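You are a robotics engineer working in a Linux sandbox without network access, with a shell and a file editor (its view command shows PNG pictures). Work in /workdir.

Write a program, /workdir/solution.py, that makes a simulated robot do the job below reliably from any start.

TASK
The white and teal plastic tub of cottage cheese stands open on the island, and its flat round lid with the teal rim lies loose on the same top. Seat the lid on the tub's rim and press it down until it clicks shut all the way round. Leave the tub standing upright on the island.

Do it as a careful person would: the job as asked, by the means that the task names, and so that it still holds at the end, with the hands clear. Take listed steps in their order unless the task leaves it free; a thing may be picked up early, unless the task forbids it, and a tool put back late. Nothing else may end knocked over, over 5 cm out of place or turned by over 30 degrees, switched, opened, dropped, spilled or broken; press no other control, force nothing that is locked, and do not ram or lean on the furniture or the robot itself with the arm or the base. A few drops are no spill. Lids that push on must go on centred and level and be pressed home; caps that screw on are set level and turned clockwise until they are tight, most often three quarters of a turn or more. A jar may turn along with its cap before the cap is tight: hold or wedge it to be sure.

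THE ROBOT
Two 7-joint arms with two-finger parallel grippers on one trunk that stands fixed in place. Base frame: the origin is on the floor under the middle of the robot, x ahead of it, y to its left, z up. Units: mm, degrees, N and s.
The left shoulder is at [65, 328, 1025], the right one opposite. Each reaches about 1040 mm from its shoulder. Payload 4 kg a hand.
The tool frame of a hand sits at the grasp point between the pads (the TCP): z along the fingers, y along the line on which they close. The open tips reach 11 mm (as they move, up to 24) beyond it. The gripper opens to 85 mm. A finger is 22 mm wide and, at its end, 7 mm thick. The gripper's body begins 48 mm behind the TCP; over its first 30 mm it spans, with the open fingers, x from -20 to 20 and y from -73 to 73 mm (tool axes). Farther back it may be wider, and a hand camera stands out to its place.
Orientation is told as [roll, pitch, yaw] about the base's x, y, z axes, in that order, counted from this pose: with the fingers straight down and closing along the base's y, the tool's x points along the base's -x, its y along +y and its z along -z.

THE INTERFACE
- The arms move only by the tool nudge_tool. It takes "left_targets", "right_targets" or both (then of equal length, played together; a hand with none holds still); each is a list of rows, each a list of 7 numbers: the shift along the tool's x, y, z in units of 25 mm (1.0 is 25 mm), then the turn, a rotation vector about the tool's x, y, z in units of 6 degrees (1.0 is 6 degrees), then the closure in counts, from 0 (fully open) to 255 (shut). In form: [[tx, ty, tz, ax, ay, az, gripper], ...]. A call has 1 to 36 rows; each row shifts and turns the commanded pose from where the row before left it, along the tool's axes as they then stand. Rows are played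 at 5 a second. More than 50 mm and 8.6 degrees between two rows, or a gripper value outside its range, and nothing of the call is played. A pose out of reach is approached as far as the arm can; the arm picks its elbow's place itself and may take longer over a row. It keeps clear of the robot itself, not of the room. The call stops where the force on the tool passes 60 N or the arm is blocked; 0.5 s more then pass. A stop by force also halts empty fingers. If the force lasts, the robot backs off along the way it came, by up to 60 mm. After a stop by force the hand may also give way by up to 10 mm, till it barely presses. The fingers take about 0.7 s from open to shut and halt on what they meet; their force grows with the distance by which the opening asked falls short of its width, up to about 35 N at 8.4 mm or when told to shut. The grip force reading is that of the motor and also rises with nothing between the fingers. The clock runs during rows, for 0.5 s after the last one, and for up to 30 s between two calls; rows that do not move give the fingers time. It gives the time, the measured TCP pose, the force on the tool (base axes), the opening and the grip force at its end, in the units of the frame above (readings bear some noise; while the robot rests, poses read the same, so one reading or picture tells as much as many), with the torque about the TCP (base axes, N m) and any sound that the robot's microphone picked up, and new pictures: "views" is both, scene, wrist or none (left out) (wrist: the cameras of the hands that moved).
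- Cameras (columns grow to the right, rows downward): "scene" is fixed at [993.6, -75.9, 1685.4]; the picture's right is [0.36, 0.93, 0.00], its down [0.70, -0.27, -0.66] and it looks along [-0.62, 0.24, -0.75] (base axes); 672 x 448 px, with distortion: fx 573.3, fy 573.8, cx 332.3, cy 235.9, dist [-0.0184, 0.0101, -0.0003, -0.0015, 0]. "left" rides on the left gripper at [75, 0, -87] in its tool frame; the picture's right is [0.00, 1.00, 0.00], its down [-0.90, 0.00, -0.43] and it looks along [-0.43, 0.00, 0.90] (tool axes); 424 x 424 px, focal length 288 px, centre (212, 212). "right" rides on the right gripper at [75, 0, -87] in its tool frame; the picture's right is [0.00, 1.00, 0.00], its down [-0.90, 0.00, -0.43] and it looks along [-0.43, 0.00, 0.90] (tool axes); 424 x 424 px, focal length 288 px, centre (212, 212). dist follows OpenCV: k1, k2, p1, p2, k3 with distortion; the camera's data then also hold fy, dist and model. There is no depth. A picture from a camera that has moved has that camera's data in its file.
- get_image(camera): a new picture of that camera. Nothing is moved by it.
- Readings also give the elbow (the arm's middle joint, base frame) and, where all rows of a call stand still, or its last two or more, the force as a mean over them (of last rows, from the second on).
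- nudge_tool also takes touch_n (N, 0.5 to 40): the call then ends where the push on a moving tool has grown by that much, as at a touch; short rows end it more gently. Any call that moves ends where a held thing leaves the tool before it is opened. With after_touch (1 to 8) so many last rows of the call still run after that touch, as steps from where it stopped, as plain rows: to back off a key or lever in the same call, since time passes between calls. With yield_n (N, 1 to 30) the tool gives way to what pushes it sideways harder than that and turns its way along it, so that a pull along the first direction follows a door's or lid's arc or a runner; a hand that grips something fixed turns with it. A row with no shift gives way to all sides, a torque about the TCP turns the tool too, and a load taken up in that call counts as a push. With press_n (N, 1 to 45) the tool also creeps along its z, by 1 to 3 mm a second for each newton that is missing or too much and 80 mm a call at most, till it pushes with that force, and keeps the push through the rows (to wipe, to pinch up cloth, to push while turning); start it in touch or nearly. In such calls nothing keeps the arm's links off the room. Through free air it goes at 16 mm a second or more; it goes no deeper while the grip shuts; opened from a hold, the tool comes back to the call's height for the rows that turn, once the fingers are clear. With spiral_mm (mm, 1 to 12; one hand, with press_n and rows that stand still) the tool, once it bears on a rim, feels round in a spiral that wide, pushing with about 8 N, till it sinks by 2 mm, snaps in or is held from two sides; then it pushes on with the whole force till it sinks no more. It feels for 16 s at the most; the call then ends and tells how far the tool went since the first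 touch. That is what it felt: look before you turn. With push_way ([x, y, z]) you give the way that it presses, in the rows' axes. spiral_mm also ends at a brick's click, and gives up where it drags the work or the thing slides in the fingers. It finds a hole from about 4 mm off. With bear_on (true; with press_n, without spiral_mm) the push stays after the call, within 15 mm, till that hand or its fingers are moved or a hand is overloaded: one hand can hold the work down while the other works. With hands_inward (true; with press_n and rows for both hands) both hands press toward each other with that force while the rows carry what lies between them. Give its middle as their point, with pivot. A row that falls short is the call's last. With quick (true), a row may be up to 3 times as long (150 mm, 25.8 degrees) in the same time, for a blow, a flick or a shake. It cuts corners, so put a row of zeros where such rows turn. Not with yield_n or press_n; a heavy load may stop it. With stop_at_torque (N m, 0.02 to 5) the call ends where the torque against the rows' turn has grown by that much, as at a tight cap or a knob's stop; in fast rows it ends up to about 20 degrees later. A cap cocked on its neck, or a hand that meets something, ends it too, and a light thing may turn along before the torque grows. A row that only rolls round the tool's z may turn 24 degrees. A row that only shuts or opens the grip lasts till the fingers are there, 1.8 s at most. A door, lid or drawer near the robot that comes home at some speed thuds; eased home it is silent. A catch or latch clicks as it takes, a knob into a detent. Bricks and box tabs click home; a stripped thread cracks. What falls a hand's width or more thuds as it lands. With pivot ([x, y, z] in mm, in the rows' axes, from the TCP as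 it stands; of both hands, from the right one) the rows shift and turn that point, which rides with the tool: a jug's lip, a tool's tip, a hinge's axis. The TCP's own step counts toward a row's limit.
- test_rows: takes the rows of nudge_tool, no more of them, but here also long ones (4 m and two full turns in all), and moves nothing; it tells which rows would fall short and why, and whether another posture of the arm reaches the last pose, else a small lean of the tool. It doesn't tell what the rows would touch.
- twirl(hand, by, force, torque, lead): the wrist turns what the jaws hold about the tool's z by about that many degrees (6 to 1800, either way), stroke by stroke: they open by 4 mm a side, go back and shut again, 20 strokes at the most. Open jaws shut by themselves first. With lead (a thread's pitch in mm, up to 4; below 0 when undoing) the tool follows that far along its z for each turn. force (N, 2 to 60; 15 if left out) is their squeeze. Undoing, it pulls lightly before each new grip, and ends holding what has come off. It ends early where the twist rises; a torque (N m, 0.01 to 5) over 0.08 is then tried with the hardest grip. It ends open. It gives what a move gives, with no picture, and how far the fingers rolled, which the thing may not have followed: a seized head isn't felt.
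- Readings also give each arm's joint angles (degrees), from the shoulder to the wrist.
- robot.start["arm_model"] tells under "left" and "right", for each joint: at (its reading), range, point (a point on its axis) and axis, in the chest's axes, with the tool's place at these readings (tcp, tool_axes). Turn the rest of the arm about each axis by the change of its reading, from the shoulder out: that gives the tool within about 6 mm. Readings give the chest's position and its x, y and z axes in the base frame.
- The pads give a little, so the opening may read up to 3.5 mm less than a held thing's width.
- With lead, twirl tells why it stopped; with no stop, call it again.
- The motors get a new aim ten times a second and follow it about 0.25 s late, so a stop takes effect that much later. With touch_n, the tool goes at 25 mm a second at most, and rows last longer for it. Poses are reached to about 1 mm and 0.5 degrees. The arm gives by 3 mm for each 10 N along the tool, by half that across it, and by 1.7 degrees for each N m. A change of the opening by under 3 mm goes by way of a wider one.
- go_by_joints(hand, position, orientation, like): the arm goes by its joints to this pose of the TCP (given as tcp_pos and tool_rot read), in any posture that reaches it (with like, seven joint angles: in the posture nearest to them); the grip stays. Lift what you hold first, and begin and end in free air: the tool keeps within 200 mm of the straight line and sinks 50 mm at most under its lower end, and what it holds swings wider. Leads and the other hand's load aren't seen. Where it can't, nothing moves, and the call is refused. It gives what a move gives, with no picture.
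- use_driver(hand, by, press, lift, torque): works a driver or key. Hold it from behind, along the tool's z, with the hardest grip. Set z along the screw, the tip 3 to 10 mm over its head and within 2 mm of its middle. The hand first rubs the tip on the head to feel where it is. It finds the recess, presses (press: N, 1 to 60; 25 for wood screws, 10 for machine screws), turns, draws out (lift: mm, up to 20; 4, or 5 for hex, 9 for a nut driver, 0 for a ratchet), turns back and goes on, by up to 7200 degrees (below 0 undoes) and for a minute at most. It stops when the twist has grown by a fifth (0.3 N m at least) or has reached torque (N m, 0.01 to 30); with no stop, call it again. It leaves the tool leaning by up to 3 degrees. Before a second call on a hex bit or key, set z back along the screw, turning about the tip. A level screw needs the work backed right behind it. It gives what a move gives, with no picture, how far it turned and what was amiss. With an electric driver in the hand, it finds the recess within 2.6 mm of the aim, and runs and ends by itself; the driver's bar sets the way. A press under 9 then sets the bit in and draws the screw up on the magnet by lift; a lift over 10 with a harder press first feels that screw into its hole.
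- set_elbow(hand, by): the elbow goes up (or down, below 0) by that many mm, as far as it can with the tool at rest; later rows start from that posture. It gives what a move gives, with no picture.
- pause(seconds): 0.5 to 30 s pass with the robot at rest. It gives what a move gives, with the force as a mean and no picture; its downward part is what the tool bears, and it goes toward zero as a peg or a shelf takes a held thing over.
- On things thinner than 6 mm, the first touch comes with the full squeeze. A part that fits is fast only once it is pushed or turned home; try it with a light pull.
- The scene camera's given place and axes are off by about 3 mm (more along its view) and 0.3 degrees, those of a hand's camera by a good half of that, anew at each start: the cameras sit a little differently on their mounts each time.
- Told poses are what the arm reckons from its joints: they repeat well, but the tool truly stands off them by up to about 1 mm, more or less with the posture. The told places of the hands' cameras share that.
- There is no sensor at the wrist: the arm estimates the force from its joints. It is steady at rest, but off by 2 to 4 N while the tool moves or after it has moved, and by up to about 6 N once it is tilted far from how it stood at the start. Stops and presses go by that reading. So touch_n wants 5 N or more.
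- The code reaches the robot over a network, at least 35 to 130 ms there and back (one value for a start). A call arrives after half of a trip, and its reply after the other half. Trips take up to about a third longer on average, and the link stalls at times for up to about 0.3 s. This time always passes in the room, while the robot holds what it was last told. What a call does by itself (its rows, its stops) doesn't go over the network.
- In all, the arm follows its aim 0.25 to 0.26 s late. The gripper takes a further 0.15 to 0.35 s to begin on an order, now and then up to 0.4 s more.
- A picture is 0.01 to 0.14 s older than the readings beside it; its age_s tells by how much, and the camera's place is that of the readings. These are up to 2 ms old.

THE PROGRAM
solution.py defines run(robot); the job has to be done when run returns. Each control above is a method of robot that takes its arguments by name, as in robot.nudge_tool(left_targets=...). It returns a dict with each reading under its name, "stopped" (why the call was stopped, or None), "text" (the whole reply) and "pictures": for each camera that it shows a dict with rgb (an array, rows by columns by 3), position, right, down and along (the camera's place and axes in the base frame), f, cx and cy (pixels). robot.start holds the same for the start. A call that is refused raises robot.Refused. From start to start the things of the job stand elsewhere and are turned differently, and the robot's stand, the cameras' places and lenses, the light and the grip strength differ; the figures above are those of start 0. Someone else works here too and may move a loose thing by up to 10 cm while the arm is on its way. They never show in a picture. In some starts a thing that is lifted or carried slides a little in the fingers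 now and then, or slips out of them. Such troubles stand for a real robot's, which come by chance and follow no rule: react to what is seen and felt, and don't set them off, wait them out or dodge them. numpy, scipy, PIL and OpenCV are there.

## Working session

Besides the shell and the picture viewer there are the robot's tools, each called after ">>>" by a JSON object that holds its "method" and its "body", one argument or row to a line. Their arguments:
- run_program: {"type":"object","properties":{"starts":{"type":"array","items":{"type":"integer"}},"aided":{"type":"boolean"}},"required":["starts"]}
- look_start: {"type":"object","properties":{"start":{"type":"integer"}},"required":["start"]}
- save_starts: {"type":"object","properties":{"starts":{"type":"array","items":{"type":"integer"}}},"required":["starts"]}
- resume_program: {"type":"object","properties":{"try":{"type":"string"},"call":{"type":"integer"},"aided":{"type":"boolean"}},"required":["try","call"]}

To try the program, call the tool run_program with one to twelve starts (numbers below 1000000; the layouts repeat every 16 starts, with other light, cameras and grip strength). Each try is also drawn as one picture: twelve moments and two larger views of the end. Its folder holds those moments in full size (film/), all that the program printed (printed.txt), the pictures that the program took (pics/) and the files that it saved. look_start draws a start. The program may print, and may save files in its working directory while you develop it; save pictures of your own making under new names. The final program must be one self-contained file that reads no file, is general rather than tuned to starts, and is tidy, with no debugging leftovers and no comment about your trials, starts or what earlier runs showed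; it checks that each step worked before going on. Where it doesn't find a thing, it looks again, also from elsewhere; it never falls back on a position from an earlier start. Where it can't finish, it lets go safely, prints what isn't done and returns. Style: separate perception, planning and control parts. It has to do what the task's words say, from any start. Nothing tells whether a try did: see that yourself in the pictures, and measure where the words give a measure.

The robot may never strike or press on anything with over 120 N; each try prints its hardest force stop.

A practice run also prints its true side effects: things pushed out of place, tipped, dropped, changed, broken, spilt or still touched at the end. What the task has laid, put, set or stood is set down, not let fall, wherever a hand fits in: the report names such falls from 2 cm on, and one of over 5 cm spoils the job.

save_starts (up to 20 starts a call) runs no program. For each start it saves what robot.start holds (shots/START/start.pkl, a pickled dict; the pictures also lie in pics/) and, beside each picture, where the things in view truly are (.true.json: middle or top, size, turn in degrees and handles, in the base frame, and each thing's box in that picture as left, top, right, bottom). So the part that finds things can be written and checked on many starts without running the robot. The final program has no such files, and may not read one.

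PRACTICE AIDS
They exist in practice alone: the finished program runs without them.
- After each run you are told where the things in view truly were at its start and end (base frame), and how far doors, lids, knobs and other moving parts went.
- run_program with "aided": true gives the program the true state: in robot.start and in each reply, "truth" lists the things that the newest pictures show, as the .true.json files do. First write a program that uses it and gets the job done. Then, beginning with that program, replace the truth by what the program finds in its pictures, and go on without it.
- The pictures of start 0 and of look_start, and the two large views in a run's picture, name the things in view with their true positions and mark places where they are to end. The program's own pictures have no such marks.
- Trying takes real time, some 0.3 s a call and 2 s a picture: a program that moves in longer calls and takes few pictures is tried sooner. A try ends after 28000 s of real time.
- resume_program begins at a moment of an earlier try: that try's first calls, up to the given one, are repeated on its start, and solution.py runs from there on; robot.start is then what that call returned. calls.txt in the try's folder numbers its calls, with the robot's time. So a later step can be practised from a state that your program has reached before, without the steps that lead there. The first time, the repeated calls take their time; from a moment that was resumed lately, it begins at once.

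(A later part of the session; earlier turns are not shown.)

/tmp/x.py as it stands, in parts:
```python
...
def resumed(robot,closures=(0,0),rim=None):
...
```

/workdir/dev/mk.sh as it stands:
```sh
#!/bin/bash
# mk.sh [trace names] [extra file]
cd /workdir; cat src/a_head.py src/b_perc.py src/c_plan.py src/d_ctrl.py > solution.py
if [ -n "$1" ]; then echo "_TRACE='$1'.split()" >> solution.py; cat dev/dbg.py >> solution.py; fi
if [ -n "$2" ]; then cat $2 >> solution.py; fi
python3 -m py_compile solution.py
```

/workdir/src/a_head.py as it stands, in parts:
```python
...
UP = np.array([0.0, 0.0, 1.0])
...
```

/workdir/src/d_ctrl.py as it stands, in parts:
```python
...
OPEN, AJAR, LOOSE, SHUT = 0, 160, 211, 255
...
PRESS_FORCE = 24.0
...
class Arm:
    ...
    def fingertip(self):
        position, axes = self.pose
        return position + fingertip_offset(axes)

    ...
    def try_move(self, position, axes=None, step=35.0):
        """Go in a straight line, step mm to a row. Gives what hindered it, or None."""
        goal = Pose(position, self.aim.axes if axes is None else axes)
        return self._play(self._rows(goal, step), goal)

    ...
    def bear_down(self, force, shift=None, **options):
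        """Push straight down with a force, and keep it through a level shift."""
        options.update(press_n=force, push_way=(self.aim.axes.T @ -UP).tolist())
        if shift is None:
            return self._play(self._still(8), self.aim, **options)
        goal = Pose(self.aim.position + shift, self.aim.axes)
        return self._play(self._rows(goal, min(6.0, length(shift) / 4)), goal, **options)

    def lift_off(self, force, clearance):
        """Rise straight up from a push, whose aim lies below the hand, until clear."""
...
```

```bash
cd /workdir; cp solution.py dev/solution_v3.py; ls runs/054_start645385/pics/*.png | xargs -n1 basename | tr '\n' ' '; echo; awk '{printf "%s:%s:%s ",$1,$2,substr($4,1,3)}' runs/054_start645385/calls.txt; echo; cat dev/resume.py dev/x14.py; cat shots/9/pics/000_scene.true.json | head -60
```

```text
000_left.png 000_right.png 000_scene.png 001_right.png 002_left.png 007_right.png 009_right.png 010_scene.png 012_right.png 017_right.png 026_right.png 031_right.png 040_right.png 049_left.png 050_right.png 058_right.png 062_left.png 063_right.png 065_right.png 066_left.png 072_right.png 073_left.png 078_left.png 086_left.png 090_left.png 101_left.png 105_left.png 113_left.png 117_left.png 140_left.png 
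1:0.1:get 2:0.1:get 3:7.2:go_ 4:15.0:go_ 5:15.1:get 6:16.9:nud 7:17.0:get 8:17.1:get 9:18.6:nud 10:18.6:get 11:21.5:nud 12:22.4:nud 13:23.6:nud 14:23.7:get 15:27.2:nud 16:29.4:nud 17:32.4:nud 18:34.0:nud 19:35.1:nud 20:37.9:nud 21:38.0:get 22:41.2:nud 23:42.2:nud 24:43.4:nud 25:43.4:get 26:47.1:nud 27:49.3:nud 28:50.8:nud 29:52.4:nud 30:53.7:nud 31:56.3:nud 32:56.4:get 33:57.6:nud 34:65.9:go_ 35:68.5:nud 36:70.0:nud 37:74.6:nud 38:74.6:get 39:74.7:get 40:76.3:nud 41:77.9:nud 42:80.2:nud 43:81.4:nud 44:83.0:nud 45:84.3:nud 46:84.4:get 47:85.9:nud 48:87.5:nud 49:87.5:get 50:87.6:get 51:90.1:nud 52:90.1:get 53:90.3:get 54:91.9:nud 55:92.7:nud 56:93.5:nud 57:94.2:nud 58:94.3:get 59:94.5:get 60:96.3:nud 61:97.1:nud 62:97.8:nud 63:97.9:get 64:100.1:nud 65:103.9:nud 66:105.2:nud 67:106.2:nud 68:108.3:nud 69:109.1:nud 70:109.2:get 71:112.0:nud 72:113.5:nud 73:113.6:get 74:115.0:nud 75:117.7:nud 76:118.7:nud 77:121.4:nud 78:122.9:nud 79:124.3:nud 80:125.8:nud 81:128.5:nud 82:128.6:get 83:131.2:nud 84:132.8:nud 85:132.8:get 86:133.8:nud 87:135.3:nud 88:137.5:nud 89:139.3:nud 90:140.4:nud 91:143.2:nud 92:143.3:get 93:146.1:nud 94:148.4:nud 95:148.5:get 96:150.2:nud 97:151.8:nud 98:154.0:nud 99:155.3:nud 100:157.3:nud 101:158.8:nud 102:161.0:nud 103:162.4:nud 104:163.5:nud 105:165.1:nud 106:167.3:nud 107:168.8:nud 108:170.0:nud 109:171.6:nud 110:173.7:nud 111:175.1:nud 112:175.9:nud 113:177.2:nud 114:179.9:nud 115:180.0:get 

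_MODEL={'left': {'at': [107.28, -12.4, 62.91, 74.83, 11.75, 110.46, 139.1], 'range': [[-175.0, 175.0], [-126.0, 126.0], [-175.0, 175.0], [2.0, 145.0], [-175.0, 175.0], [-117.0, 117.0], [-175.0, 175.0]], 'point': [[60.0, 330.0, -128.4], [65.1, 328.4, 0.0], [84.6, 369.7, 205.5], [93.6, 408.4, 412.2], [237.1, 276.5, 486.3], [312.2, 211.6, 523.4], [312.1, 211.3, 355.9]], 'axis': [[0.0, 0.0, -1.0], [0.9549, -0.2971, 0.0], [0.0638, 0.2051, 0.9767], [0.6931, 0.695, -0.1912], [0.7097, -0.6115, 0.35], [0.6529, 0.7574, -0.0005], [0.0001, -0.0007, -1.0]], 'slides': [False, False, False, False, False, False, False], 'tcp': [312.1, 211.2, 213.9], 'tool_axes': [[-1.0, -0.0023, -0.0001], [-0.0023, 1.0, -0.0007], [0.0001, -0.0007, -1.0]]}, 'right': {'at': [40.57, 14.82, -1.55, 67.9, 0.45, 97.22, 138.02], 'range': [[-175.0, 175.0], [-126.0, 126.0], [-175.0, 175.0], [2.0, 145.0], [-175.0, 175.0], [-117.0, 117.0], [-175.0, 175.0]], 'point': [[60.0, -330.0, -128.4], [63.5, -334.1, 0.0], [108.5, -303.9, 203.4], [145.1, -264.2, 406.8], [294.4, -121.1, 433.3], [372.4, -50.6, 446.7], [372.5, -50.5, 279.3]], 'axis': [[0.0, 0.0, 1.0], [-0.6504, 0.7596, 0.0], [-0.1943, -0.1663, -0.9667], [-0.67, 0.7423, 0.0069], [-0.7369, -0.664, -0.1269], [-0.6693, 0.743, -0.0008], [-0.0014, -0.0001, 1.0]], 'slides': [False, False, False, False, False, False, False], 'tcp': [372.7, -50.4, 137.2], 'tool_axes': [[-1.0, -0.0005, -0.0014], [-0.0005, 1.0, 0.0001], [0.0014, 0.0001, -1.0]]}}
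def resumed(robot,closures=(0,0),rim=None):
    job=Job.__new__(Job)
    robot.start.setdefault("arm_model",_MODEL)
    robot.start.setdefault("chest position",[0,-0.3,1025.])
    job.link=Link(robot)
    if "left_tcp_pos" not in robot.start or "right_tcp_pos" not in robot.start: job.link.call("pause",seconds=0.5)
    job.arms=[Arm(job.link,s) for s in("right","left")]
    for a,c in zip(job.arms,closures): a.closure=c
    job.hand_views=[];job.start_height=1160;job.overhead={a:a.pose.axes[2,2]<-0.3 for a in job.arms}
    job.table=914.;job.table_felt=True;job.rim=None if rim is None else np.array(rim,float);job.picked_at=None;job.hold_retried=False;job.watcher=job.arms[1];job.survey=[]
    return job
def run(robot):
    job=resumed(robot,(LOOSE,OPEN),[776.5,-20.8,1022.9])
    job.press_shut();job.lid_on_tub()
{"time_s": 0.0, "things": [{"name": "dairy tub", "centre": [778.0, -21.0, 969.0], "size": [90.0, 90.0, 109.0], "yaw": 123.0, "tilt": 0, "foot_top_z": [914.0, 1023.0], "box": [169, 343, 246, 443]}, {"name": "lid", "centre": [679.0, -99.0, 919.0], "size": [98.0, 98.0, 10.0], "yaw": -45.0, "tilt": 0, "foot_top_z": [914.0, 923.0], "box": [208, 309, 274, 367]}]}
```

View /workdir/runs/054_start645385/film.png

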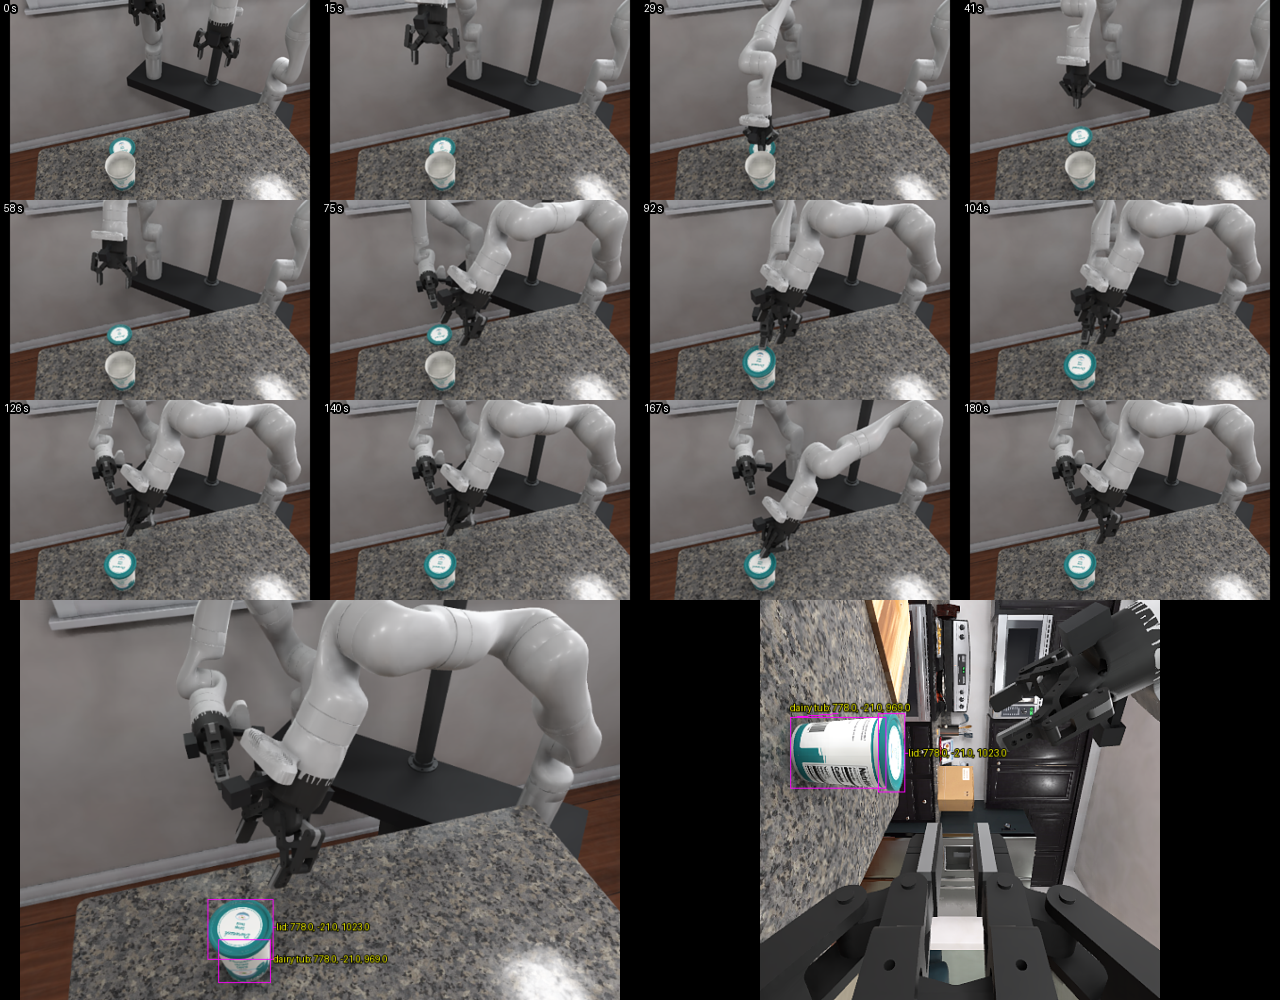

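```bash
cd /workdir; cat > dev/x15.py <<'E'
def run(robot):
    print({k:v for k,v in robot.start.items() if k in('t','heard','stopped','left_tcp_pos','left_wrist_force')})
    print(robot.start['text'][:1500])
    r=robot.get_image(camera='left');print(r.get('truth'))
    r=robot.get_image(camera='right');print(r.get('truth'))
E
cp dev/x15.py solution.py
```

```text
(no output)
```

>>> {"method": "resume_program", "body": {
  "try": "054_start645385",
  "call": 88,
  "aided": true
}}

```text
start 645385: the program ran to its end; ended at 138 s after 2 calls; force stops 0; side effects: yoghurt tub/cap is still touched; picture: runs/055_start645385/film.png
truly, at the start (base frame, mm): dairy tub middle [778.0, -21.0, 969.0], turned 123.0 degrees
truly, at the end (base frame, mm): dairy tub middle [778.0, -21.0, 969.0], turned 123.0 degrees; lid middle [778.0, -21.0, 1023.0], turned -67.0 degrees
truly, parts that move: island cupboard right door turns from 0 (shut) to 95 (open) degrees: 0 at the start, 0 to 0 on the way, 0 at the end
{'stopped': None, 't': 137.5, 'left_tcp_pos': [771.7, -16.8, 1053.2], 'left_wrist_force': [-6.5, 2.4, 23.5]}
t: 137.5
left_tcp_pos: [771.7, -16.8, 1053.2]
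left_tool_rot: [-0.1, 37.0, 153.6]
left_wrist_force: [-6.5, 2.4, 23.5]
left_mean force: [-4.31, 2.19, 17.35]
left_ft_torque: [-0.17, 0.26, 0.07]
left_finger_gap: 0.0
left_grip_force: 28.6
left_joint angles: [18.0, 45.7, -20.0, 50.1, 19.8, 49.5, -9.1]
left_elbow: [347.0, 242.8, 1320.1]
right_tcp_pos: [589.6, -184.3, 1107.7]
right_tool_rot: [90.0, -0.1, -44.5]
right_wrist_force: [0.5, -0.6, -0.7]
right_mean force: [0.23, -0.72, -0.88]
right_ft_torque: [0.25, -0.21, 0.27]
right_finger_gap: 14.9
right_grip_force: 0.0
right_joint angles: [-16.7, 28.2, -4.0, 128.5, 61.5, -76.5, 70.6]
right_elbow: [248.1, -391.8, 1395.9]
left joints allow a turn about the tool's z of: [200.0, -190.0]
chest position: [-0.5, 0.2, 1024.7]
chest axes: [[1.0, 0.0, 0.0008], [0.0, 1.0, -0.0001], [-0.0008, 0.0001, 1.0]]
[{'name': 'dairy tub', 'centre': [778.0, -21.0, 969.0], 'size': [90.0, 90.0, 109.0], 'yaw': 123.0, 'tilt': 0, 'foot_top_z': [914.0, 1023.0]}, {'name': 'lid', 'centre': [778.0, -21.0, 1023.0], 'size': [98.0, 98.0, 10.0], 'yaw': -67.0, 'tilt': 0, 'foot_top_z': [1019.0, 1028.0]}]
[{'name': 'dairy tub', 'centre': [778.0, -21.0, 969.0], 'size': [90.0, 90.0, 109.0], 'yaw': 123.0, 'tilt': 0, 'foot_top_z': [914.0, 1023.0]}, {'name': 'lid', 'centre': [778.0, -21.0, 1023.0], 'size': [98.0, 98.0, 10.0], 'yaw': -67.0, 'tilt': 0, 'foot_top_z': [1019.0, 1028.0]}]
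```

>>> {"method": "resume_program", "body": {
  "try": "054_start645385",
  "call": 87,
  "aided": true
}}

```text
start 645385: the program ran to its end; ended at 135 s after 2 calls; force stops 0; side effects: yoghurt tub/cap is still touched; picture: runs/056_start645385/film.png
truly, at the start (base frame, mm): dairy tub middle [778.0, -21.0, 969.0], turned 123.0 degrees
truly, at the end (base frame, mm): dairy tub middle [778.0, -21.0, 969.0], turned 123.0 degrees; lid middle [777.0, -21.0, 1023.0], turned -67.0 degrees
truly, parts that move: island cupboard right door turns from 0 (shut) to 95 (open) degrees: 0 at the start, 0 to 0 on the way, 0 at the end
{'stopped': None, 't': 135.3, 'left_tcp_pos': [772.1, -17.0, 1053.9], 'left_wrist_force': [-1.6, 0.1, 3.0], 'heard': 'snap'}
t: 135.3
left_tcp_pos: [772.1, -17.0, 1053.9]
left_tool_rot: [-0.1, 35.3, 153.5]
left_wrist_force: [-1.6, 0.1, 3.0]
left_ft_torque: [-0.18, 0.2, 0.09]
left_finger_gap: 0.0
left_grip_force: 28.7
left_joint angles: [18.4, 46.9, -20.3, 46.6, 19.5, 53.4, -8.3]
left_elbow: [352.0, 239.1, 1313.9]
right_tcp_pos: [590.1, -184.6, 1107.5]
right_tool_rot: [89.9, -0.1, -44.5]
right_wrist_force: [0.0, -0.6, -1.2]
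right_ft_torque: [0.26, -0.27, 0.17]
right_finger_gap: 14.9
right_grip_force: 0.1
right_joint angles: [-16.8, 28.2, -4.0, 128.5, 61.5, -76.5, 70.6]
right_elbow: [247.9, -392.2, 1396.1]
left joints allow a turn about the tool's z of: [200.0, -190.0]
chest position: [-0.1, -0.1, 1024.8]
chest axes: [[1.0, 0.0, 0.0001], [0.0, 1.0, 0.0], [-0.0001, 0.0, 1.0]]
heard: snap
[{'name': 'dairy tub', 'centre': [778.0, -21.0, 969.0], 'size': [90.0, 90.0, 109.0], 'yaw': 123.0, 'tilt': 0, 'foot_top_z': [914.0, 1023.0]}, {'name': 'lid', 'centre': [777.0, -21.0, 1023.0], 'size': [98.0, 98.0, 10.0], 'yaw': -67.0, 'tilt': 0, 'foot_top_z': [1019.0, 1028.0]}]
[{'name': 'dairy tub', 'centre': [778.0, -21.0, 969.0], 'size': [90.0, 90.0, 109.0], 'yaw': 123.0, 'tilt': 0, 'foot_top_z': [914.0, 1023.0]}, {'name': 'lid', 'centre': [777.0, -21.0, 1023.0], 'size': [98.0, 98.0, 10.0], 'yaw': -67.0, 'tilt': 0, 'foot_top_z': [1019.0, 1028.0]}]
```

>>> {"method": "resume_program", "body": {
  "try": "054_start645385",
  "call": 114,
  "aided": true
}}

```text
start 645385: the program ran to its end; ended at 180 s after 2 calls; force stops 0; side effects: none; picture: runs/057_start645385/film.png
truly, at the start (base frame, mm): dairy tub middle [778.0, -21.0, 969.0], turned 123.0 degrees
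truly, at the end (base frame, mm): dairy tub middle [778.0, -21.0, 969.0], turned 123.0 degrees; lid middle [778.0, -21.0, 1023.0], turned -67.0 degrees
{'stopped': None, 't': 179.9, 'left_tcp_pos': [735.8, 0.8, 1157.9], 'left_wrist_force': [1.6, -0.8, -1.1]}
t: 179.9
left_tcp_pos: [735.8, 0.8, 1157.9]
left_tool_rot: [0.0, 31.3, 153.5]
left_wrist_force: [1.6, -0.8, -1.1]
left_mean force: [1.33, -0.7, -1.46]
left_ft_torque: [-0.08, 0.45, 0.23]
left_finger_gap: 85.3
left_grip_force: 0.1
left_joint angles: [21.4, 44.7, -17.3, 28.5, 14.6, 76.5, -3.5]
left_elbow: [336.0, 227.8, 1325.1]
right_tcp_pos: [590.4, -184.4, 1107.2]
right_tool_rot: [89.9, -0.1, -44.5]
right_wrist_force: [-0.3, -1.7, -1.6]
right_mean force: [-0.39, -1.53, -1.98]
right_ft_torque: [0.52, -0.34, 0.27]
right_finger_gap: 14.9
right_grip_force: 0.0
right_joint angles: [-16.8, 28.2, -4.0, 128.5, 61.5, -76.5, 70.6]
right_elbow: [248.1, -391.8, 1395.9]
left joints allow a turn about the tool's z of: [180.0, -180.0]
chest position: [-0.0, -0.1, 1024.8]
chest axes: [[1.0, 0.0, 0.0], [0.0, 1.0, 0.0], [0.0, 0.0, 1.0]]
[{'name': 'dairy tub', 'centre': [778.0, -21.0, 969.0], 'size': [90.0, 90.0, 109.0], 'yaw': 123.0, 'tilt': 0, 'foot_top_z': [914.0, 1023.0]}, {'name': 'lid', 'centre': [778.0, -21.0, 1023.0], 'size': [98.0, 98.0, 10.0], 'yaw': -67.0, 'tilt': 0, 'foot_top_z': [1019.0, 1028.0]}]
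[{'name': 'dairy tub', 'centre': [778.0, -21.0, 969.0], 'size': [90.0, 90.0, 109.0], 'yaw': 123.0, 'tilt': 0, 'foot_top_z': [914.0, 1023.0]}, {'name': 'lid', 'centre': [778.0, -21.0, 1023.0], 'size': [98.0, 98.0, 10.0], 'yaw': -67.0, 'tilt': 0, 'foot_top_z': [1019.0, 1028.0]}]
```

```bash
cd /workdir; cp dev/solution_v3.py solution.py; grep -l "snap" runs/*/printed.txt | wc -l; grep -h "heard" runs/0[2-4]*/printed.txt | sed 's/[0-9]\+\.[0-9] //' | sort | uniq -c; for f in dev/e[5-9].py dev/e10.py dev/x[1-6].py; do echo "== $f"; cat $f | cut -c1-200 | head -32; done
```

```text
93
      8    heard snap {'press_n': 12.0}
     69    heard snap {'press_n': 24.0}
      3    heard snap {'press_n': 25.0}
      1    heard snap {'press_n': 38.0}
      4    heard snap {}
     10    heard thud {}
      1    heard thud, thud {}
      1 ['t: 124.3', 'left_tcp_pos: [710.2, 247.4, 1085.5]', 'left_wrist_force: [0.6, 0.0, -0.2]', 'heard: snap'] [{'name': 'lid', 'centre': [708.0, 247.0, 1023.0], 'size': [98.0, 98.0, 10.0], 'yaw': -50.0, 'tilt': 0, 'foot_top_z': [1019.0, 1028.0]}]
== dev/e5.py
def run(robot):
    b=Bot(robot);b.grip['right']=255
    tub=np.array([709,247,1023.3]);n=unit(45)
    b.mute=['right']
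    b.move('left',tub+unit(135)*110+UP*70,tilted(-45,35),views='wrist',tag='look')
    b.mute=['left']
    R=side(45,9)
    c=tub+n*1+UP*6.8
    def look():
        r=robot.get_image(camera='left');b.st['truth']=r['truth'];q=b.truth('lid');print('   lid',q['centre'],q['tilt'],'tub',b.truth('dairy tub')['centre']);return np.array(q['centre'])
    p=c-R[:,2]*61+UP*2
    b.move('right',p+UP*25,R,tag='over')
    l=look();p+=c+UP*25-l
    b.move('right',p+UP*10,R,step=4,tag='over');look()
    b.move('right',p,R,step=3,tag='down');look()
    b.move('right',p,R,g=210,hold=5,tag='open');look()
    b.move('right',p-n*5,R,step=2,tag='back');look()
    b.move('right',p-n*10,R,step=2,tag='back');look()
    b.move('right',p-n*15,R,step=2,tag='back');look()
    b.move('right',p-n*40,R,step=5,tag='back');look()
    b.move('right',p-n*150+UP*40,R,tag='back');look()
    b.mute=['right']
    b.move('left',tub+unit(135)*110+UP*70,tilted(-45,65),views='both',tag='look')
== dev/e6.py
def run(robot):
    b=Bot(robot);b.grip['right']=210
    tub=np.array([709,248,1027.7]);b.mute=['right']
    R=tilted(-10,25)
    p=tub-R[:,2]*24-R[:,0]*11
    b.move('left',p+UP*60,R,g=255,views='wrist',tag='over')
    b.move('left',p+UP*6,R,step=15,hold=3,views='wrist',tag='over')
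    for k in range(0,9):
        r=b.move('left',p-UP*2*k,R,step=2,hold=3,views='wrist',tag=f'k{k}')
    b.move('left',p+UP*40,R,step=10,views='wrist',tag='up')
== dev/e7.py
def run(robot):
    b=Bot(robot);b.grip['right']=210;b.grip['left']=255
    tub=np.array([709,247.5,1026.7]);b.mute=['right']
    R=tilted(-10,25)
    p=tub-R[:,2]*24-R[:,0]*11
    b.move('left',p+UP*15,R,step=10,tag='up')
    for a in range(0,360,60):
        q=p+unit(a)*28
        b.move('left',q+UP*5,R,step=10,tag='over')
        rows=[[0,0,0,0,0,0,255]]*8
        b.note(robot.nudge_tool(left_targets=rows,press_n=28,push_way=[float(v) for v in R.T@-UP],views='wrist'),f'press{a}')
        b.move('left',q+UP*12,R,step=10,tag='up')
    b.move('left',tub+unit(150)*130+UP*70,tilted(-30,45),g=0,views='wrist',tag='look')
    b.mute=['left'];n=unit(45);R=side(45,0)
    p=tub-n*(46+24)-UP*4.7
    b.move('right',p-n*40,R,g=170,tag='pre')
    b.move('right',p,R,step=8,tag='pre')
    b.move('right',p+UP*16,R,step=2,tag='pry')
    r=robot.get_image(camera='left');print(r['truth'])
    b.move('right',p,R,step=2,tag='pry')
    b.move('right',p-n*40,R,step=8,views='both',tag='out')
== dev/e8.py
SH={'left':np.array([65,328,1025.]),'right':np.array([65,-328,1025.])}
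def flipped(head,tilt):
    n=unit(head);return frame(n*np.sin(np.radians(tilt))-UP*np.cos(np.radians(tilt)),-np.cross(UP,n))
def lookpose(h,T,dist):
    d=T-SH[h];head=np.degrees(np.arctan2(d[1],d[0]))
    for obl in range(0,60,3):
        R=flipped(head,25.4+obl);al=R@np.array([-.43,0,.903])
        p=T-al*dist-R@np.array([75,0,-87.])
        if np.linalg.norm(p-R[:,2]*310-SH[h])<705: return p,R
def run(robot):
    b=Bot(robot);b.brief=lambda r:str([r[k] for k in r if 'angles' in k or 'reach' in k or k=='stopped'])
    tub=np.array(b.truth('dairy tub')['centre'])+UP*54.3
    lid=np.array(b.truth('lid')['centre']) if b.truth('lid') else np.array([679,-99,919.])
    b.note(robot.nudge_tool(left_targets=[[0,0,0,0,0,-3.5,0]]*8,right_targets=[[0,0,0,0,0,3.5,0]]*8),'flip')
    for h,T,dist in(('right',lid,480),('right',lid,260),('right',lid,480),('left',tub,400),('left',tub,220)):
        p,R=lookpose(h,T,dist)
        if h=='left' and dist==400:
            p0,R_=b.pose('right');b.move('right',[400,-350,1250],flipped(0,25),tag='park')
        b.move(h,p,R,views='wrist' if dist!=220 else 'both',tag=h)
    r=robot.test_rows(left_targets=[[0,0,8,0,0,0,0],[8,0,0,0,0,0,0],[8,0,0,0,0,0,0],[8,0,0,0,0,0,0]]);print({k:v for k,v in r.items()})
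    r=robot.test_rows(left_targets=[[0,0,1,0,0,0,0]]);print({k:v for k,v in r.items()})
== dev/e9.py
def run(robot):
    b=Bot(robot);b.quiet=1;b.brief=lambda r:str([r[k] for k in r if (('angles' in k or 'elbow' in k) and k.startswith(b.h)) or 'reach' in k or k in('stopped','t')])
    tub=np.array(b.truth('dairy tub')['centre'])+UP*54.3
    lid=np.array(b.truth('lid')['centre']) if b.truth('lid') else np.array([679,-99,919.])
    b.h='left';gbj(b,'left',[380,450,1250],flipped(10,35))
    b.note(robot.get_image(camera='left'),'img')
    b.h='right';gbj(b,'right',*lookpose('right',lid,480))
    b.note(robot.get_image(camera='right'),'img');b.note(robot.get_image(camera='scene'),'img')
    b.move('right',*lookpose('right',lid,260),views='wrist',tag='close')
    n=unit(45 if lid[0]>500 else 90)
    e=lid-n*80 if lid[0]>500 else np.array([450,-200,919.])
    b.move('right',*lookpose('right',e+n*20,240),views='wrist',tag='edge')
    g=e+n*(19-61)
    b.move('right',b.pose('right')[0]+UP*100,tag='up')
    R=side(45 if lid[0]>500 else 80,0)
    if robot.start['right_joint angles'][0]>20: R=R@np.diag([-1,-1,1.])
    gbj(b,'right',g-n*60+UP*200,R)
    b.move('right',g-n*60,R,views='wrist',tag='down')
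    b.move('right',g+UP*180,R,tag='up')
    b.h='left'
    b.move('left',*lookpose('left',tub,220),views='both',tag='tub')
    b.h='right'
    d=tub-SH['right'];hd=np.degrees(np.arctan2(d[1],d[0]));R2=side(hd,10)
    if R[2,1]<0:R2=R2@np.diag([-1,-1,1.])
    b.move('right',tub-unit(hd)*150+UP*70,R2,g=225,views='wrist',tag='near')
    b.move('right',tub-unit(hd)*60+UP*35,R2,views='both',tag='over')
    b.note(robot.get_image(camera='left'),'img')
== dev/e10.py
def run(robot):
    b=Bot(robot);b.quiet=1;b.brief=lambda r:''
    def lidpos():
        b.st['truth']=robot.get_image(camera='right')['truth'];return np.array(b.truth('lid')['centre'])
    lid=lidpos()
    gbj(b,'right',*lookpose('right',lid,300))
    k=0
    for tilt,F,step,sgn,hd in((25,8,5,1,45),(25,8,5,-1,45),(25,15,5,1,45),(25,15,5,-1,45),(25,8,2,1,135),(25,8,2,-1,135),(25,15,12,1,45),(25,15,12,-1,45),(10,8,5,1,135),(10,8,5,-1,135),(25,4,5,1,45),(
        lid=lidpos();R=flipped(30,tilt);n=unit(hd)*sgn
        tip=lid.copy();tip[2]=923.5
        p=tip-R[:,2]*24+R[:,0]*11
        b.move('right',p+UP*25,R,g=255)
        b.move('right',p+UP*4,R,step=10)
        w=[float(v) for v in R.T@-UP]
        r=robot.nudge_tool(right_targets=[[0,0,0,0,0,0,255]]*6,press_n=F,push_way=w);b.note(r)
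        p,_=b.pose('right');f0=r['right_wrist_force']
        r=b.move('right',p+n*60,R,step=step,press_n=F,push_way=w)
        p1,_=b.pose('right')
        b.move('right',p1+UP*35,R,step=12)
        l2=lidpos()
        print(tilt,F,step,sgn,hd,'hand',(p1-p).round(1),'z',p[2],'lid',l2-lid,f0,r['right_wrist_force'],'after',(b.pose('right')[0]-p1).round(1))
== dev/x1.py
def run(robot):
    job=resumed(robot,(SHUT,OPEN),[708.1,250.6,1023.3]);arm,helper=job.arms
    ahead=direction(heading_of(arm.aim.axes[:,2]));side=np.cross(UP,ahead)
    def rep(tag):
        v=helper.view();l=fit_label(v,job.rim+UP*8,11.0)
        d=l.centre-job.rim
        print(tag,'off ahead %.1f side %.1f r %.2f'%(d@ahead,d@side,l.radius),_truth(job),job.link.readings['right_wrist_force'],arm.gap,arm.pose.position)
    rep('start')
    error=job.label_error(arm,9.0)
    arm.move_exactly(arm.pose.position+error-9*UP+SIDE*side,step=2.0);rep('down')
    for k in range(4):
        arm.move_by(-1.5*ahead,step=1.0);rep('back')
    arm.grip(LOOSE);rep('loose')
    out=-arm.aim.axes[:,2]
    for k in range(3):
        arm.move_by(10*out,step=2.0);rep('out')
    arm.move_by(45*out,step=15.0);rep('gone')
    job.press_shut(helper,job.rim+UP*4.5);print(job.link.sounds,_truth(job))
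SIDE=2.5
== dev/x2.py
def run(robot):
    job=resumed(robot,(LOOSE,OPEN),[708.1,250.6,1023.3]);arm,helper=job.arms
    ahead=direction(heading_of(arm.aim.axes[:,2]));side=np.cross(UP,ahead)
    watch=helper.aim
    def rep(tag):
        print(tag,_truth(job),job.link.readings['left_wrist_force'],helper.pose.position,job.link.sounds)
    def meas():
        v=helper.view();l=fit_label(v,job.rim+UP*3.5,11.0)
        d=l.centre-job.rim
        print('off ahead %.1f side %.1f r %.2f'%(d@ahead,d@side,l.radius),_truth(job));return level(d)
    d=meas()
    top=job.rim+UP*4.5
    axes=plan_fingertip(helper.model,[top,top+50*UP]);print(axes)
    helper.grip(SHUT)
    helper.move(top+d-fingertip_offset(axes)+40*UP,axes,step=20.0)
    helper.move_by(-25*UP,step=10.0);helper._play(helper._still(3),helper.aim,views='wrist');rep('above')
    print(helper.touch_down(24.0));helper.view();rep('touch')
    helper.bear_down(F);helper.view();rep('bear')
    for k in range(4):
        helper.bear_down(F,-1.5*d/length(d));helper._play(helper._still(2),helper.aim,views='wrist');rep('drag')
    helper.lift_off(F,30.)
    helper.move(*watch);helper.grip(OPEN);meas()
    job.press_shut(helper,job.rim+UP*4.5);print(job.link.sounds,_truth(job))
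F=4.0
== dev/x3.py
def run(robot):
    job=resumed(robot,(LOOSE,OPEN),[708.1,250.6,1023.3]);arm,helper=job.arms
    watch=helper.aim
    def rep(tag):
        print(tag,_truth(job),job.link.readings['left_wrist_force'],helper.pose.position,job.link.sounds)
    top=job.rim+UP*4.5
    axes=plan_fingertip(helper.model,[top,top+50*UP])
    helper.grip(SHUT)
    helper.move(top-fingertip_offset(axes)+40*UP,axes,step=20.0)
    helper.move_by(-25*UP,step=10.0)
    print(helper.touch_down(24.0));helper.view();rep('touch')
    r=job.link.call('nudge_tool',left_targets=helper._still(8),press_n=25,spiral_mm=6,push_way=(helper.aim.axes.T@-UP).tolist(),views='wrist')
    print(r['text']);rep('spiral')
    print([q for q in job.link.readings['truth'] if q['name']=='lid'])
    helper.lift_off(25,30.)
    helper.move(*watch);helper.grip(OPEN);helper.view();rep('end')
== dev/x4.py
def run(robot):
    job=resumed(robot,(LOOSE,OPEN),[708.1,250.6,1023.3]);arm,helper=job.arms
    watch=helper.aim
    def rep(tag):
        job.link.call('get_image',camera='scene');helper._play(helper._still(2),helper.aim,views='wrist')
        q=[q for q in job.link.readings['truth'] if q['name']=='lid'][0]
        print(tag,q['centre'],q['tilt'],q['foot_top_z'],job.link.readings['left_wrist_force'],(helper.pose.position+fingertip_offset(helper.pose.axes)).round(2),job.link.sounds)
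    rep('start')
    top=job.rim+UP*4.5+[0,-3,0]
    axes=plan_fingertip(helper.model,[top,top+50*UP])
    helper.grip(SHUT)
    helper.move(top-fingertip_offset(axes)+40*UP,axes,step=20.0)
    helper.move_by(-25*UP,step=10.0)
    helper.touch_down(24.0);rep('touch')
    for f in (5,8,11,14,18,25,35,45,5):
        helper.bear_down(f);rep(f'f{f}')
    helper.lift_off(5,10.);rep('off')
    for h in range(0,360,60):
        helper.move(top+30*direction(float(h))-fingertip_offset(axes)+10*UP)
        helper.touch_down(24.0)
        helper.bear_down(30);rep(f'h{h}')
        helper.lift_off(30,10.)
    rep('end')
== dev/x5.py
def run(robot):
    job=resumed(robot,(LOOSE,SHUT),[708.1,250.6,1023.3]);arm,helper=job.arms
    def rep(tag):
        q=[q for q in job.link.readings['truth'] if q['name']=='lid'][0];t=[q for q in job.link.readings['truth'] if q['name']=='dairy tub'][0]
        print(tag,q['centre'],q['tilt'],q['foot_top_z'],t['centre'],t['tilt'],t['foot_top_z'],job.link.readings['left_wrist_force'],(helper.pose.position+fingertip_offset(helper.pose.axes)).round(2),j
    print(robot.start['text'])
    job.link.call('get_image',camera='scene');rep('start')
    print(job.link.readings['truth'])
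    def press(f,n=8):
        r=job.link.call('nudge_tool',left_targets=helper._still(n),press_n=f,push_way=(helper.aim.axes.T@-UP).tolist(),views='wrist');rep(f'f{f}');print('   ',r['stopped'],r.get('left_mean force'))
    press(25);press(25);press(5);press(35);press(42);press(5)
    helper.lift_off(5,10.);job.link.call('get_image',camera='scene');rep('off')
== dev/x6.py
def run(robot):
    job=resumed(robot,(LOOSE,OPEN),[708.1,250.6,1023.3]);arm,helper=job.arms
    def rep(tag):
        job.link.call('get_image',camera='scene')
        q=[q for q in job.link.readings['truth'] if q['name']=='lid'][0];t=[q for q in job.link.readings['truth'] if q['name']=='dairy tub'][0]
        print(tag,q['centre'],q['tilt'],q['foot_top_z'],t['centre'],t['tilt'],t['foot_top_z'],job.link.readings['right_wrist_force'],job.link.sounds)
    rep('start')
    axes=sideways_axes(42.,0,1);ahead=axes[:,2];c=np.array([708.5,247.,1022.])
    arm.grip(170)
    arm.move(c-120*ahead,axes);arm.view();rep('pre')
    arm.move_exactly(c-80*ahead,step=8.);arm.view()
    arm.move_exactly(c-68.5*ahead,step=2.);rep('in')
    for k in range(5):
        arm.move_by(4*UP,step=1.5);rep('up')
```

```bash
cd /workdir; for d in runs/02[0-9]_* runs/01[3-9]_*; do if grep -q "f{f}\|rep('pre')\|rep('spiral')" $d/solution.py 2>/dev/null; then echo "== $d"; cut -c1-210 $d/printed.txt | grep -v "^left_\|^right_\|^chest" | head -30; fi; done; grep -B2 -A3 "heard snap [0-9.]* {}" runs/0[2-4]*/printed.txt | cut -c1-220
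```

```text
== runs/020_start0
t: 136.8
left joints allow a turn about the tool's z of: [190.0, -190.0]
stopped in row 12 (left hand): the force on the tool changed by as much as was asked; the commanded pose now lies on the row's line, as far along as the tool got
start [708.0, 247.0, 1023.0] 0 [1019.0, 1028.0] [708.0, 247.0, 969.0] 0 [914.0, 1023.0] [-0.9, -1.0, 0.5] [ 707.7  250.7 1028.6] []
[{'name': 'dairy tub', 'centre': [708.0, 247.0, 969.0], 'size': [90.0, 90.0, 109.0], 'yaw': 84.0, 'tilt': 0, 'foot_top_z': [914.0, 1023.0]}, {'name': 'lid', 'centre': [708.0, 247.0, 1023.0], 'size': [98.0, 98.0
f25 [708.0, 247.0, 1023.0] 0 [1019.0, 1028.0] [709.0, 247.0, 969.0] 0 [914.0, 1023.0] [-2.3, 0.4, 24.2] [ 707.9  250.8 1028. ] []
    None [-2.44, 0.22, 18.73]
f25 [708.0, 247.0, 1023.0] 0 [1019.0, 1028.0] [709.0, 247.0, 969.0] 0 [914.0, 1023.0] [-2.1, 1.5, 26.1] [ 708.1  250.7 1028. ] []
    None [-2.13, 1.25, 25.3]
f5 [708.0, 247.0, 1023.0] 0 [1019.0, 1028.0] [709.0, 247.0, 969.0] 0 [914.0, 1023.0] [1.0, 0.1, 5.1] [ 708.   250.7 1028.5] []
    None [0.59, 0.2, 8.65]
f35 [709.0, 247.0, 1023.0] 0 [1019.0, 1028.0] [709.0, 247.0, 969.0] 0 [914.0, 1023.0] [-7.5, 1.1, 34.2] [ 708.3  250.7 1028. ] []
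    None [-4.75, 1.62, 26.26]
f42 [709.0, 247.0, 1023.0] 0 [1018.0, 1028.0] [709.0, 247.0, 969.0] 0 [914.0, 1023.0] [-7.6, 0.0, 40.7] [ 708.4  250.7 1027.8] []
    None [-7.66, -0.21, 40.58]
f5 [709.0, 247.0, 1023.0] 0 [1019.0, 1028.0] [709.0, 247.0, 969.0] 0 [914.0, 1023.0] [-0.3, -0.5, 5.0] [ 708.5  250.7 1028.5] []
    None [-1.35, -0.26, 13.33]
off [709.0, 247.0, 1023.0] 0 [1019.0, 1028.0] [709.0, 247.0, 969.0] 0 [914.0, 1023.0] [1.6, -1.4, -2.4] [ 707.9  250.5 1038.2] []
== runs/021_start0
start [708.0, 247.0, 1023.0] 0 [1019.0, 1028.0] [708.0, 247.0, 969.0] 0 [914.0, 1023.0] [2.0, 0.7, -1.4] []
pre [708.0, 247.0, 1023.0] 0 [1019.0, 1028.0] [708.0, 247.0, 969.0] 0 [914.0, 1023.0] [3.1, 2.1, -0.9] []
in [708.0, 247.0, 1023.0] 0 [1019.0, 1028.0] [708.0, 247.0, 969.0] 0 [914.0, 1023.0] [2.7, 1.7, 0.4] []
up [708.0, 247.0, 1023.0] 0 [1019.0, 1028.0] [708.0, 247.0, 969.0] 0 [914.0, 1023.0] [2.6, 2.0, -0.4] []
up [708.0, 247.0, 1023.0] 0 [1019.0, 1028.0] [708.0, 247.0, 969.0] 0 [914.0, 1023.0] [3.1, 1.9, -0.9] []
up [708.0, 247.0, 1023.0] 0 [1019.0, 1028.0] [708.0, 247.0, 969.0] 0 [914.0, 1023.0] [4.3, 1.9, -1.3] []
up [708.0, 247.0, 1025.0] 3 [1018.0, 1032.0] [707.0, 246.0, 970.0] 3 [913.0, 1027.0] [3.9, 2.5, -3.5] []
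up [709.0, 247.0, 1026.0] 5 [1017.0, 1036.0] [705.0, 244.0, 971.0] 5 [911.0, 1032.0] [4.9, 2.4, -3.7] []
== runs/018_start0
True
touch tub[709, 247, 969]t0 lid[710, 250, 1026]t4 [1.0, 0.3, 0.5] [ 712.9  249.6 1057.6] []
t: 118.9
left joints allow a turn about the tool's z of: [200.0, -190.0]
the left tool went since the first touch: [-5.0, -4.6, -3.8]
heard: snap
stopped in row 8 (left hand): it sank and bears again, or is held from two sides; the commanded pose is now the measured one
spiral tub[709, 247, 969]t0 lid[709, 247, 1022]t0 [-0.5, 0.4, 1.5] [ 707.9  244.9 1053.4] ['snap']
[{'name': 'lid', 'centre': [709.0, 247.0, 1022.0], 'size': [98.0, 98.0, 10.0], 'yaw': -51.0, 'tilt': 0, 'foot_top_z': [1017.0, 1027.0]}]
end tub[709, 247, 969]t0 lid[709, 247, 1022]t0 [0.3, -1.7, -1.3] [ 673.7  243.6 1164.1] ['snap']
== runs/019_start0
start [708.0, 247.0, 1023.0] 0 [1019.0, 1028.0] [-0.6, -1.0, -2.8] [ 678.9  248.5 1138. ] []
touch [708.0, 247.0, 1023.0] 0 [1019.0, 1028.0] [-0.3, -0.8, -0.9] [ 708.8  247.7 1028.9] []
f5 [708.0, 247.0, 1023.0] 0 [1019.0, 1028.0] [0.5, 0.9, 5.9] [ 708.8  247.7 1028.5] []
f8 [708.0, 247.0, 1023.0] 0 [1019.0, 1028.0] [0.5, 1.0, 7.6] [ 708.9  247.7 1028.5] []
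f11 [708.0, 247.0, 1023.0] 0 [1019.0, 1028.0] [-0.6, -1.3, 10.7] [ 709.   247.7 1028.4] []
f14 [708.0, 247.0, 1023.0] 0 [1019.0, 1028.0] [-2.1, -0.6, 14.4] [ 709.1  247.7 1028.3] []
f18 [708.0, 247.0, 1023.0] 0 [1019.0, 1028.0] [-1.8, -1.4, 17.3] [ 709.2  247.6 1028.3] []
f25 [709.0, 247.0, 1023.0] 0 [1019.0, 1028.0] [-3.8, -0.5, 24.0] [ 709.2  247.7 1028. ] []
f35 [709.0, 247.0, 1023.0] 0 [1019.0, 1028.0] [-6.7, 1.6, 34.7] [ 709.5  247.6 1027.8] []
f45 [709.0, 247.0, 1023.0] 0 [1019.0, 1028.0] [-2.6, -0.6, 2.2] [ 710.3  247.6 1028.4] []
f5 [709.0, 247.0, 1023.0] 0 [1019.0, 1028.0] [-2.3, 0.5, 4.9] [ 710.5  247.5 1028.3] []
off [709.0, 247.0, 1023.0] 0 [1019.0, 1028.0] [0.1, -1.0, -3.0] [ 710.8  247.4 1039.7] []
h0 [710.0, 247.0, 1024.0] 1 [1018.0, 1030.0] [-1.5, -0.7, 28.4] [ 741.6  247.5 1028. ] []
h60 [709.0, 247.0, 1024.0] 0 [1019.0, 1029.0] [-2.9, -0.5, 29.3] [ 724.7  273.9 1028. ] []
h120 [709.0, 247.0, 1023.0] 0 [1019.0, 1028.0] [-7.8, 0.3, 29.5] [ 693.9  274.1 1028. ] []
h180 [709.0, 247.0, 1023.0] 0 [1019.0, 1028.0] [-8.2, 0.9, 29.6] [ 679.   247.5 1027.8] []
h240 [710.0, 246.0, 1024.0] 0 [1018.0, 1029.0] [-4.9, 1.5, 30.4] [ 694.7  221.5 1028.2] []
h300 [711.0, 245.0, 1024.0] 1 [1018.0, 1030.0] [-2.5, -2.4, 29.3] [ 726.4  218.9 1027.9] []
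end [710.0, 247.0, 1023.0] 0 [1019.0, 1028.0] [0.8, -0.6, -1.5] [ 724.5  220.8 1042. ] []
runs/027_start8/printed.txt-!! 266.4 press_shut the fingertips did not meet the lid on the tub tub[701, -67, 969]t0 lid[701, -67, 1023]t0
runs/027_start8/printed.txt-Setback: the fingertips did not meet the lid on the tub.
runs/027_start8/printed.txt:   heard snap 267.3 {}
runs/027_start8/printed.txt-278 locate_lid (array([ 699.2,  -69.4, 1027.3]), True) tub[701, -67, 969]t0 lid[701, -67, 1023]t0
runs/027_start8/printed.txt-287 lid_on_tub [-0.1 -0.4  4.5] tub[701, -67, 969]t0 lid[701, -67, 1023]t0
runs/027_start8/printed.txt-!! 295.7 press_round the fingertips did not meet the lid on the tub tub[701, -67, 969]t0 lid[701, -67, 1023]t0
--
runs/029_start0/printed.txt-138.9 nudge l {'press_n': 5} [712.7, 250.6, 1054.4] [0.2, -0.9, 4.3]  ([708.0, 247.0, 1023.0], 0, [1019.0, 1028.0]) ([708.0, 247.0], 0) 
runs/029_start0/printed.txt:   heard snap 139.9 {}
runs/029_start0/printed.txt-139.9 nudge l {} [712.3, 250.3, 1061.6] [1.6, -0.1, 0.3] HEARD snap ([708.0, 247.0, 1023.0], 0, [1019.0, 1028.0]) ([708.0, 247.0], 0) 
runs/029_start0/printed.txt-139.9 get_i l {} [712.3, 250.3, 1061.6] [1.6, -0.1, 0.3]  ([708.0, 247.0, 1023.0], 0, [1019.0, 1028.0]) ([708.0, 247.0], 0) 
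runs/029_start0/printed.txt-142.2 nudge l {'press_n': 5} [712.6, 250.2, 1054.6] [0.2, -0.5, 4.8]  ([708.0, 247.0, 1023.0], 0, [1019.0, 1028.0]) ([708.0, 247.0], 0) 
--
runs/033_start10/printed.txt-105 hook_on [ 52.  33. -13. 114.  -3. -47.  99.] tub[452, 398, 969]t0 lid[453, 399, 1026]t4
runs/033_start10/printed.txt-106 lid_on_tub [1.4 0.5 4.5] tub[452, 398, 969]t0 lid[453, 399, 1026]t4
runs/033_start10/printed.txt:   heard snap 112.4 {}
runs/033_start10/printed.txt-116 press_shut None tub[452, 398, 969]t0 lid[452, 398, 1022]t0
runs/033_start10/printed.txt-120 lid_on_tub [ 0.4 -0.1  4.5] tub[452, 398, 969]t0 lid[452, 398, 1022]t0
runs/033_start10/printed.txt-154 lid_on_tub [ 0.6 -0.1  4.5] tub[452, 398, 969]t0 lid[452, 398, 1022]t0
--
runs/034_start21/printed.txt-86 hook_on [ 32.  25.  -7. 130.  -0. -54.  93.] tub[637, 131, 969]t0 lid[639, 132, 1026]t4
runs/034_start21/printed.txt-86 lid_on_tub [1.9 0.6 4.5] tub[637, 131, 969]t0 lid[639, 132, 1026]t4
runs/034_start21/printed.txt:   heard snap 93.7 {}
runs/034_start21/printed.txt-98 press_shut None tub[637, 131, 969]t0 lid[637, 131, 1022]t0
runs/034_start21/printed.txt-102 lid_on_tub [ 0.4 -0.1  4.5] tub[637, 131, 969]t0 lid[637, 131, 1022]t0
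runs/034_start21/printed.txt-137 lid_on_tub [ 0.3 -0.3  4.5] tub[637, 131, 969]t0 lid[637, 131, 1022]t0
```

```bash
cd /workdir; cat > dev/x16.py <<'E'
def run(robot):
    job=resumed(robot,(LOOSE,SHUT),[778,-21,1023.]);arm=job.arms[1]
    def rep(tag):
        r=robot.get_image(camera='right');q=[q for q in r['truth'] if q['name']=='lid'][0];t=[q for q in r['truth'] if q['name']=='dairy tub'][0]
        print(tag,job.link.readings['t'],q['centre'],q['tilt'],q['foot_top_z'],t['centre'],job.link.readings['left_wrist_force'],arm.fingertip.round(2),job.link.clicked)
    print(arm.fingertip)
    if DOWN: arm.try_move(arm.aim.position-DOWN*UP,step=2.5)
    print(arm.fingertip,job.link.readings['left_wrist_force'],job.link.clicked)
    print(arm.bear_down(PRESS_FORCE));rep('press')
    arm.lift_off(PRESS_FORCE,30.);rep('off')
E
(cat dev/resume.py dev/x16.py; echo "DOWN=6") > /tmp/x.py; dev/mk.sh "put_back" /tmp/x.py
```

```text
(no output)
```

>>> {"method": "resume_program", "body": {
  "try": "054_start645385",
  "call": 86,
  "aided": true
}}

```text
start 645385: the program ran to its end; ended at 139 s after 5 calls; force stops 0; side effects: none; picture: runs/058_start645385/film.png
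truly, at the start (base frame, mm): dairy tub middle [778.0, -21.0, 969.0], turned 123.0 degrees
truly, at the end (base frame, mm): dairy tub middle [778.0, -21.0, 969.0], turned 123.0 degrees; lid middle [778.0, -21.0, 1022.0], turned -67.0 degrees
truly, parts that move: island cupboard right door turns from 0 (shut) to 95 (open) degrees: 0 at the start, 0 to 0 on the way, 0 at the end
[ 776.5  -19.  1037. ]
[ 776.7  -19.3 1031.1] [0.1, -0.2, 0.4] False
   heard snap 137.1 {'press_n': 24.0}
None
press 137.1 [778.0, -21.0, 1022.0] 0 [1017.0, 1027.0] [778.0, -21.0, 969.0] [-5.0, 3.0, 22.4] [ 777.2  -19.6 1026.1] True
off 139.0 [778.0, -21.0, 1022.0] 0 [1017.0, 1027.0] [778.0, -21.0, 969.0] [1.5, 0.5, -2.3] [ 776.2  -18.7 1053.6] True
```

```bash
cd /workdir; sed -i 's/^DOWN=6/DOWN=0/' solution.py
```

```text
(no output)
```

>>> {"method": "resume_program", "body": {
  "try": "054_start645385",
  "call": 86,
  "aided": true
}}

```text
start 645385: the program ran to its end; ended at 138 s after 4 calls; force stops 0; side effects: none; picture: runs/059_start645385/film.png
truly, at the start (base frame, mm): dairy tub middle [778.0, -21.0, 969.0], turned 123.0 degrees
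truly, at the end (base frame, mm): dairy tub middle [778.0, -21.0, 969.0], turned 123.0 degrees; lid middle [778.0, -21.0, 1022.0], turned -67.0 degrees
[ 776.5  -19.  1037. ]
[ 776.5  -19.  1037. ] [1.1, -1.1, -0.7] False
   heard snap 135.9 {'press_n': 24.0}
None
press 135.9 [778.0, -21.0, 1022.0] 0 [1017.0, 1027.0] [778.0, -21.0, 969.0] [-4.7, 2.0, 20.8] [ 777.5  -19.6 1026.1] True
off 137.8 [778.0, -21.0, 1022.0] 0 [1017.0, 1027.0] [778.0, -21.0, 969.0] [0.4, -1.5, -1.6] [ 776.   -18.9 1056.6] True
```

```bash
cd /workdir; sed -i 's/^DOWN=0/DOWN=17/' solution.py
```

```text
(no output)
```

>>> {"method": "resume_program", "body": {
  "try": "054_start645385",
  "call": 86,
  "aided": true
}}

```text
start 645385: the program ran to its end; ended at 140 s after 5 calls; force stops 0; side effects: none; picture: runs/060_start645385/film.png
truly, at the start (base frame, mm): dairy tub middle [778.0, -21.0, 969.0], turned 123.0 degrees
truly, at the end (base frame, mm): dairy tub middle [778.0, -21.0, 969.0], turned 123.0 degrees; lid middle [778.0, -21.0, 1023.0], turned -67.0 degrees
[ 776.5  -19.  1037. ]
   heard snap 135.7 {}
[ 776.5  -19.4 1027.6] [-1.2, 0.6, 6.1] True
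None
press 137.9 [778.0, -21.0, 1023.0] 0 [1019.0, 1028.0] [778.0, -21.0, 969.0] [-6.6, 2.1, 23.3] [ 776.8  -19.5 1027.2] True
off 139.7 [778.0, -21.0, 1023.0] 0 [1019.0, 1028.0] [778.0, -21.0, 969.0] [-0.3, -0.6, -0.4] [ 776.1  -18.9 1054.9] True
```

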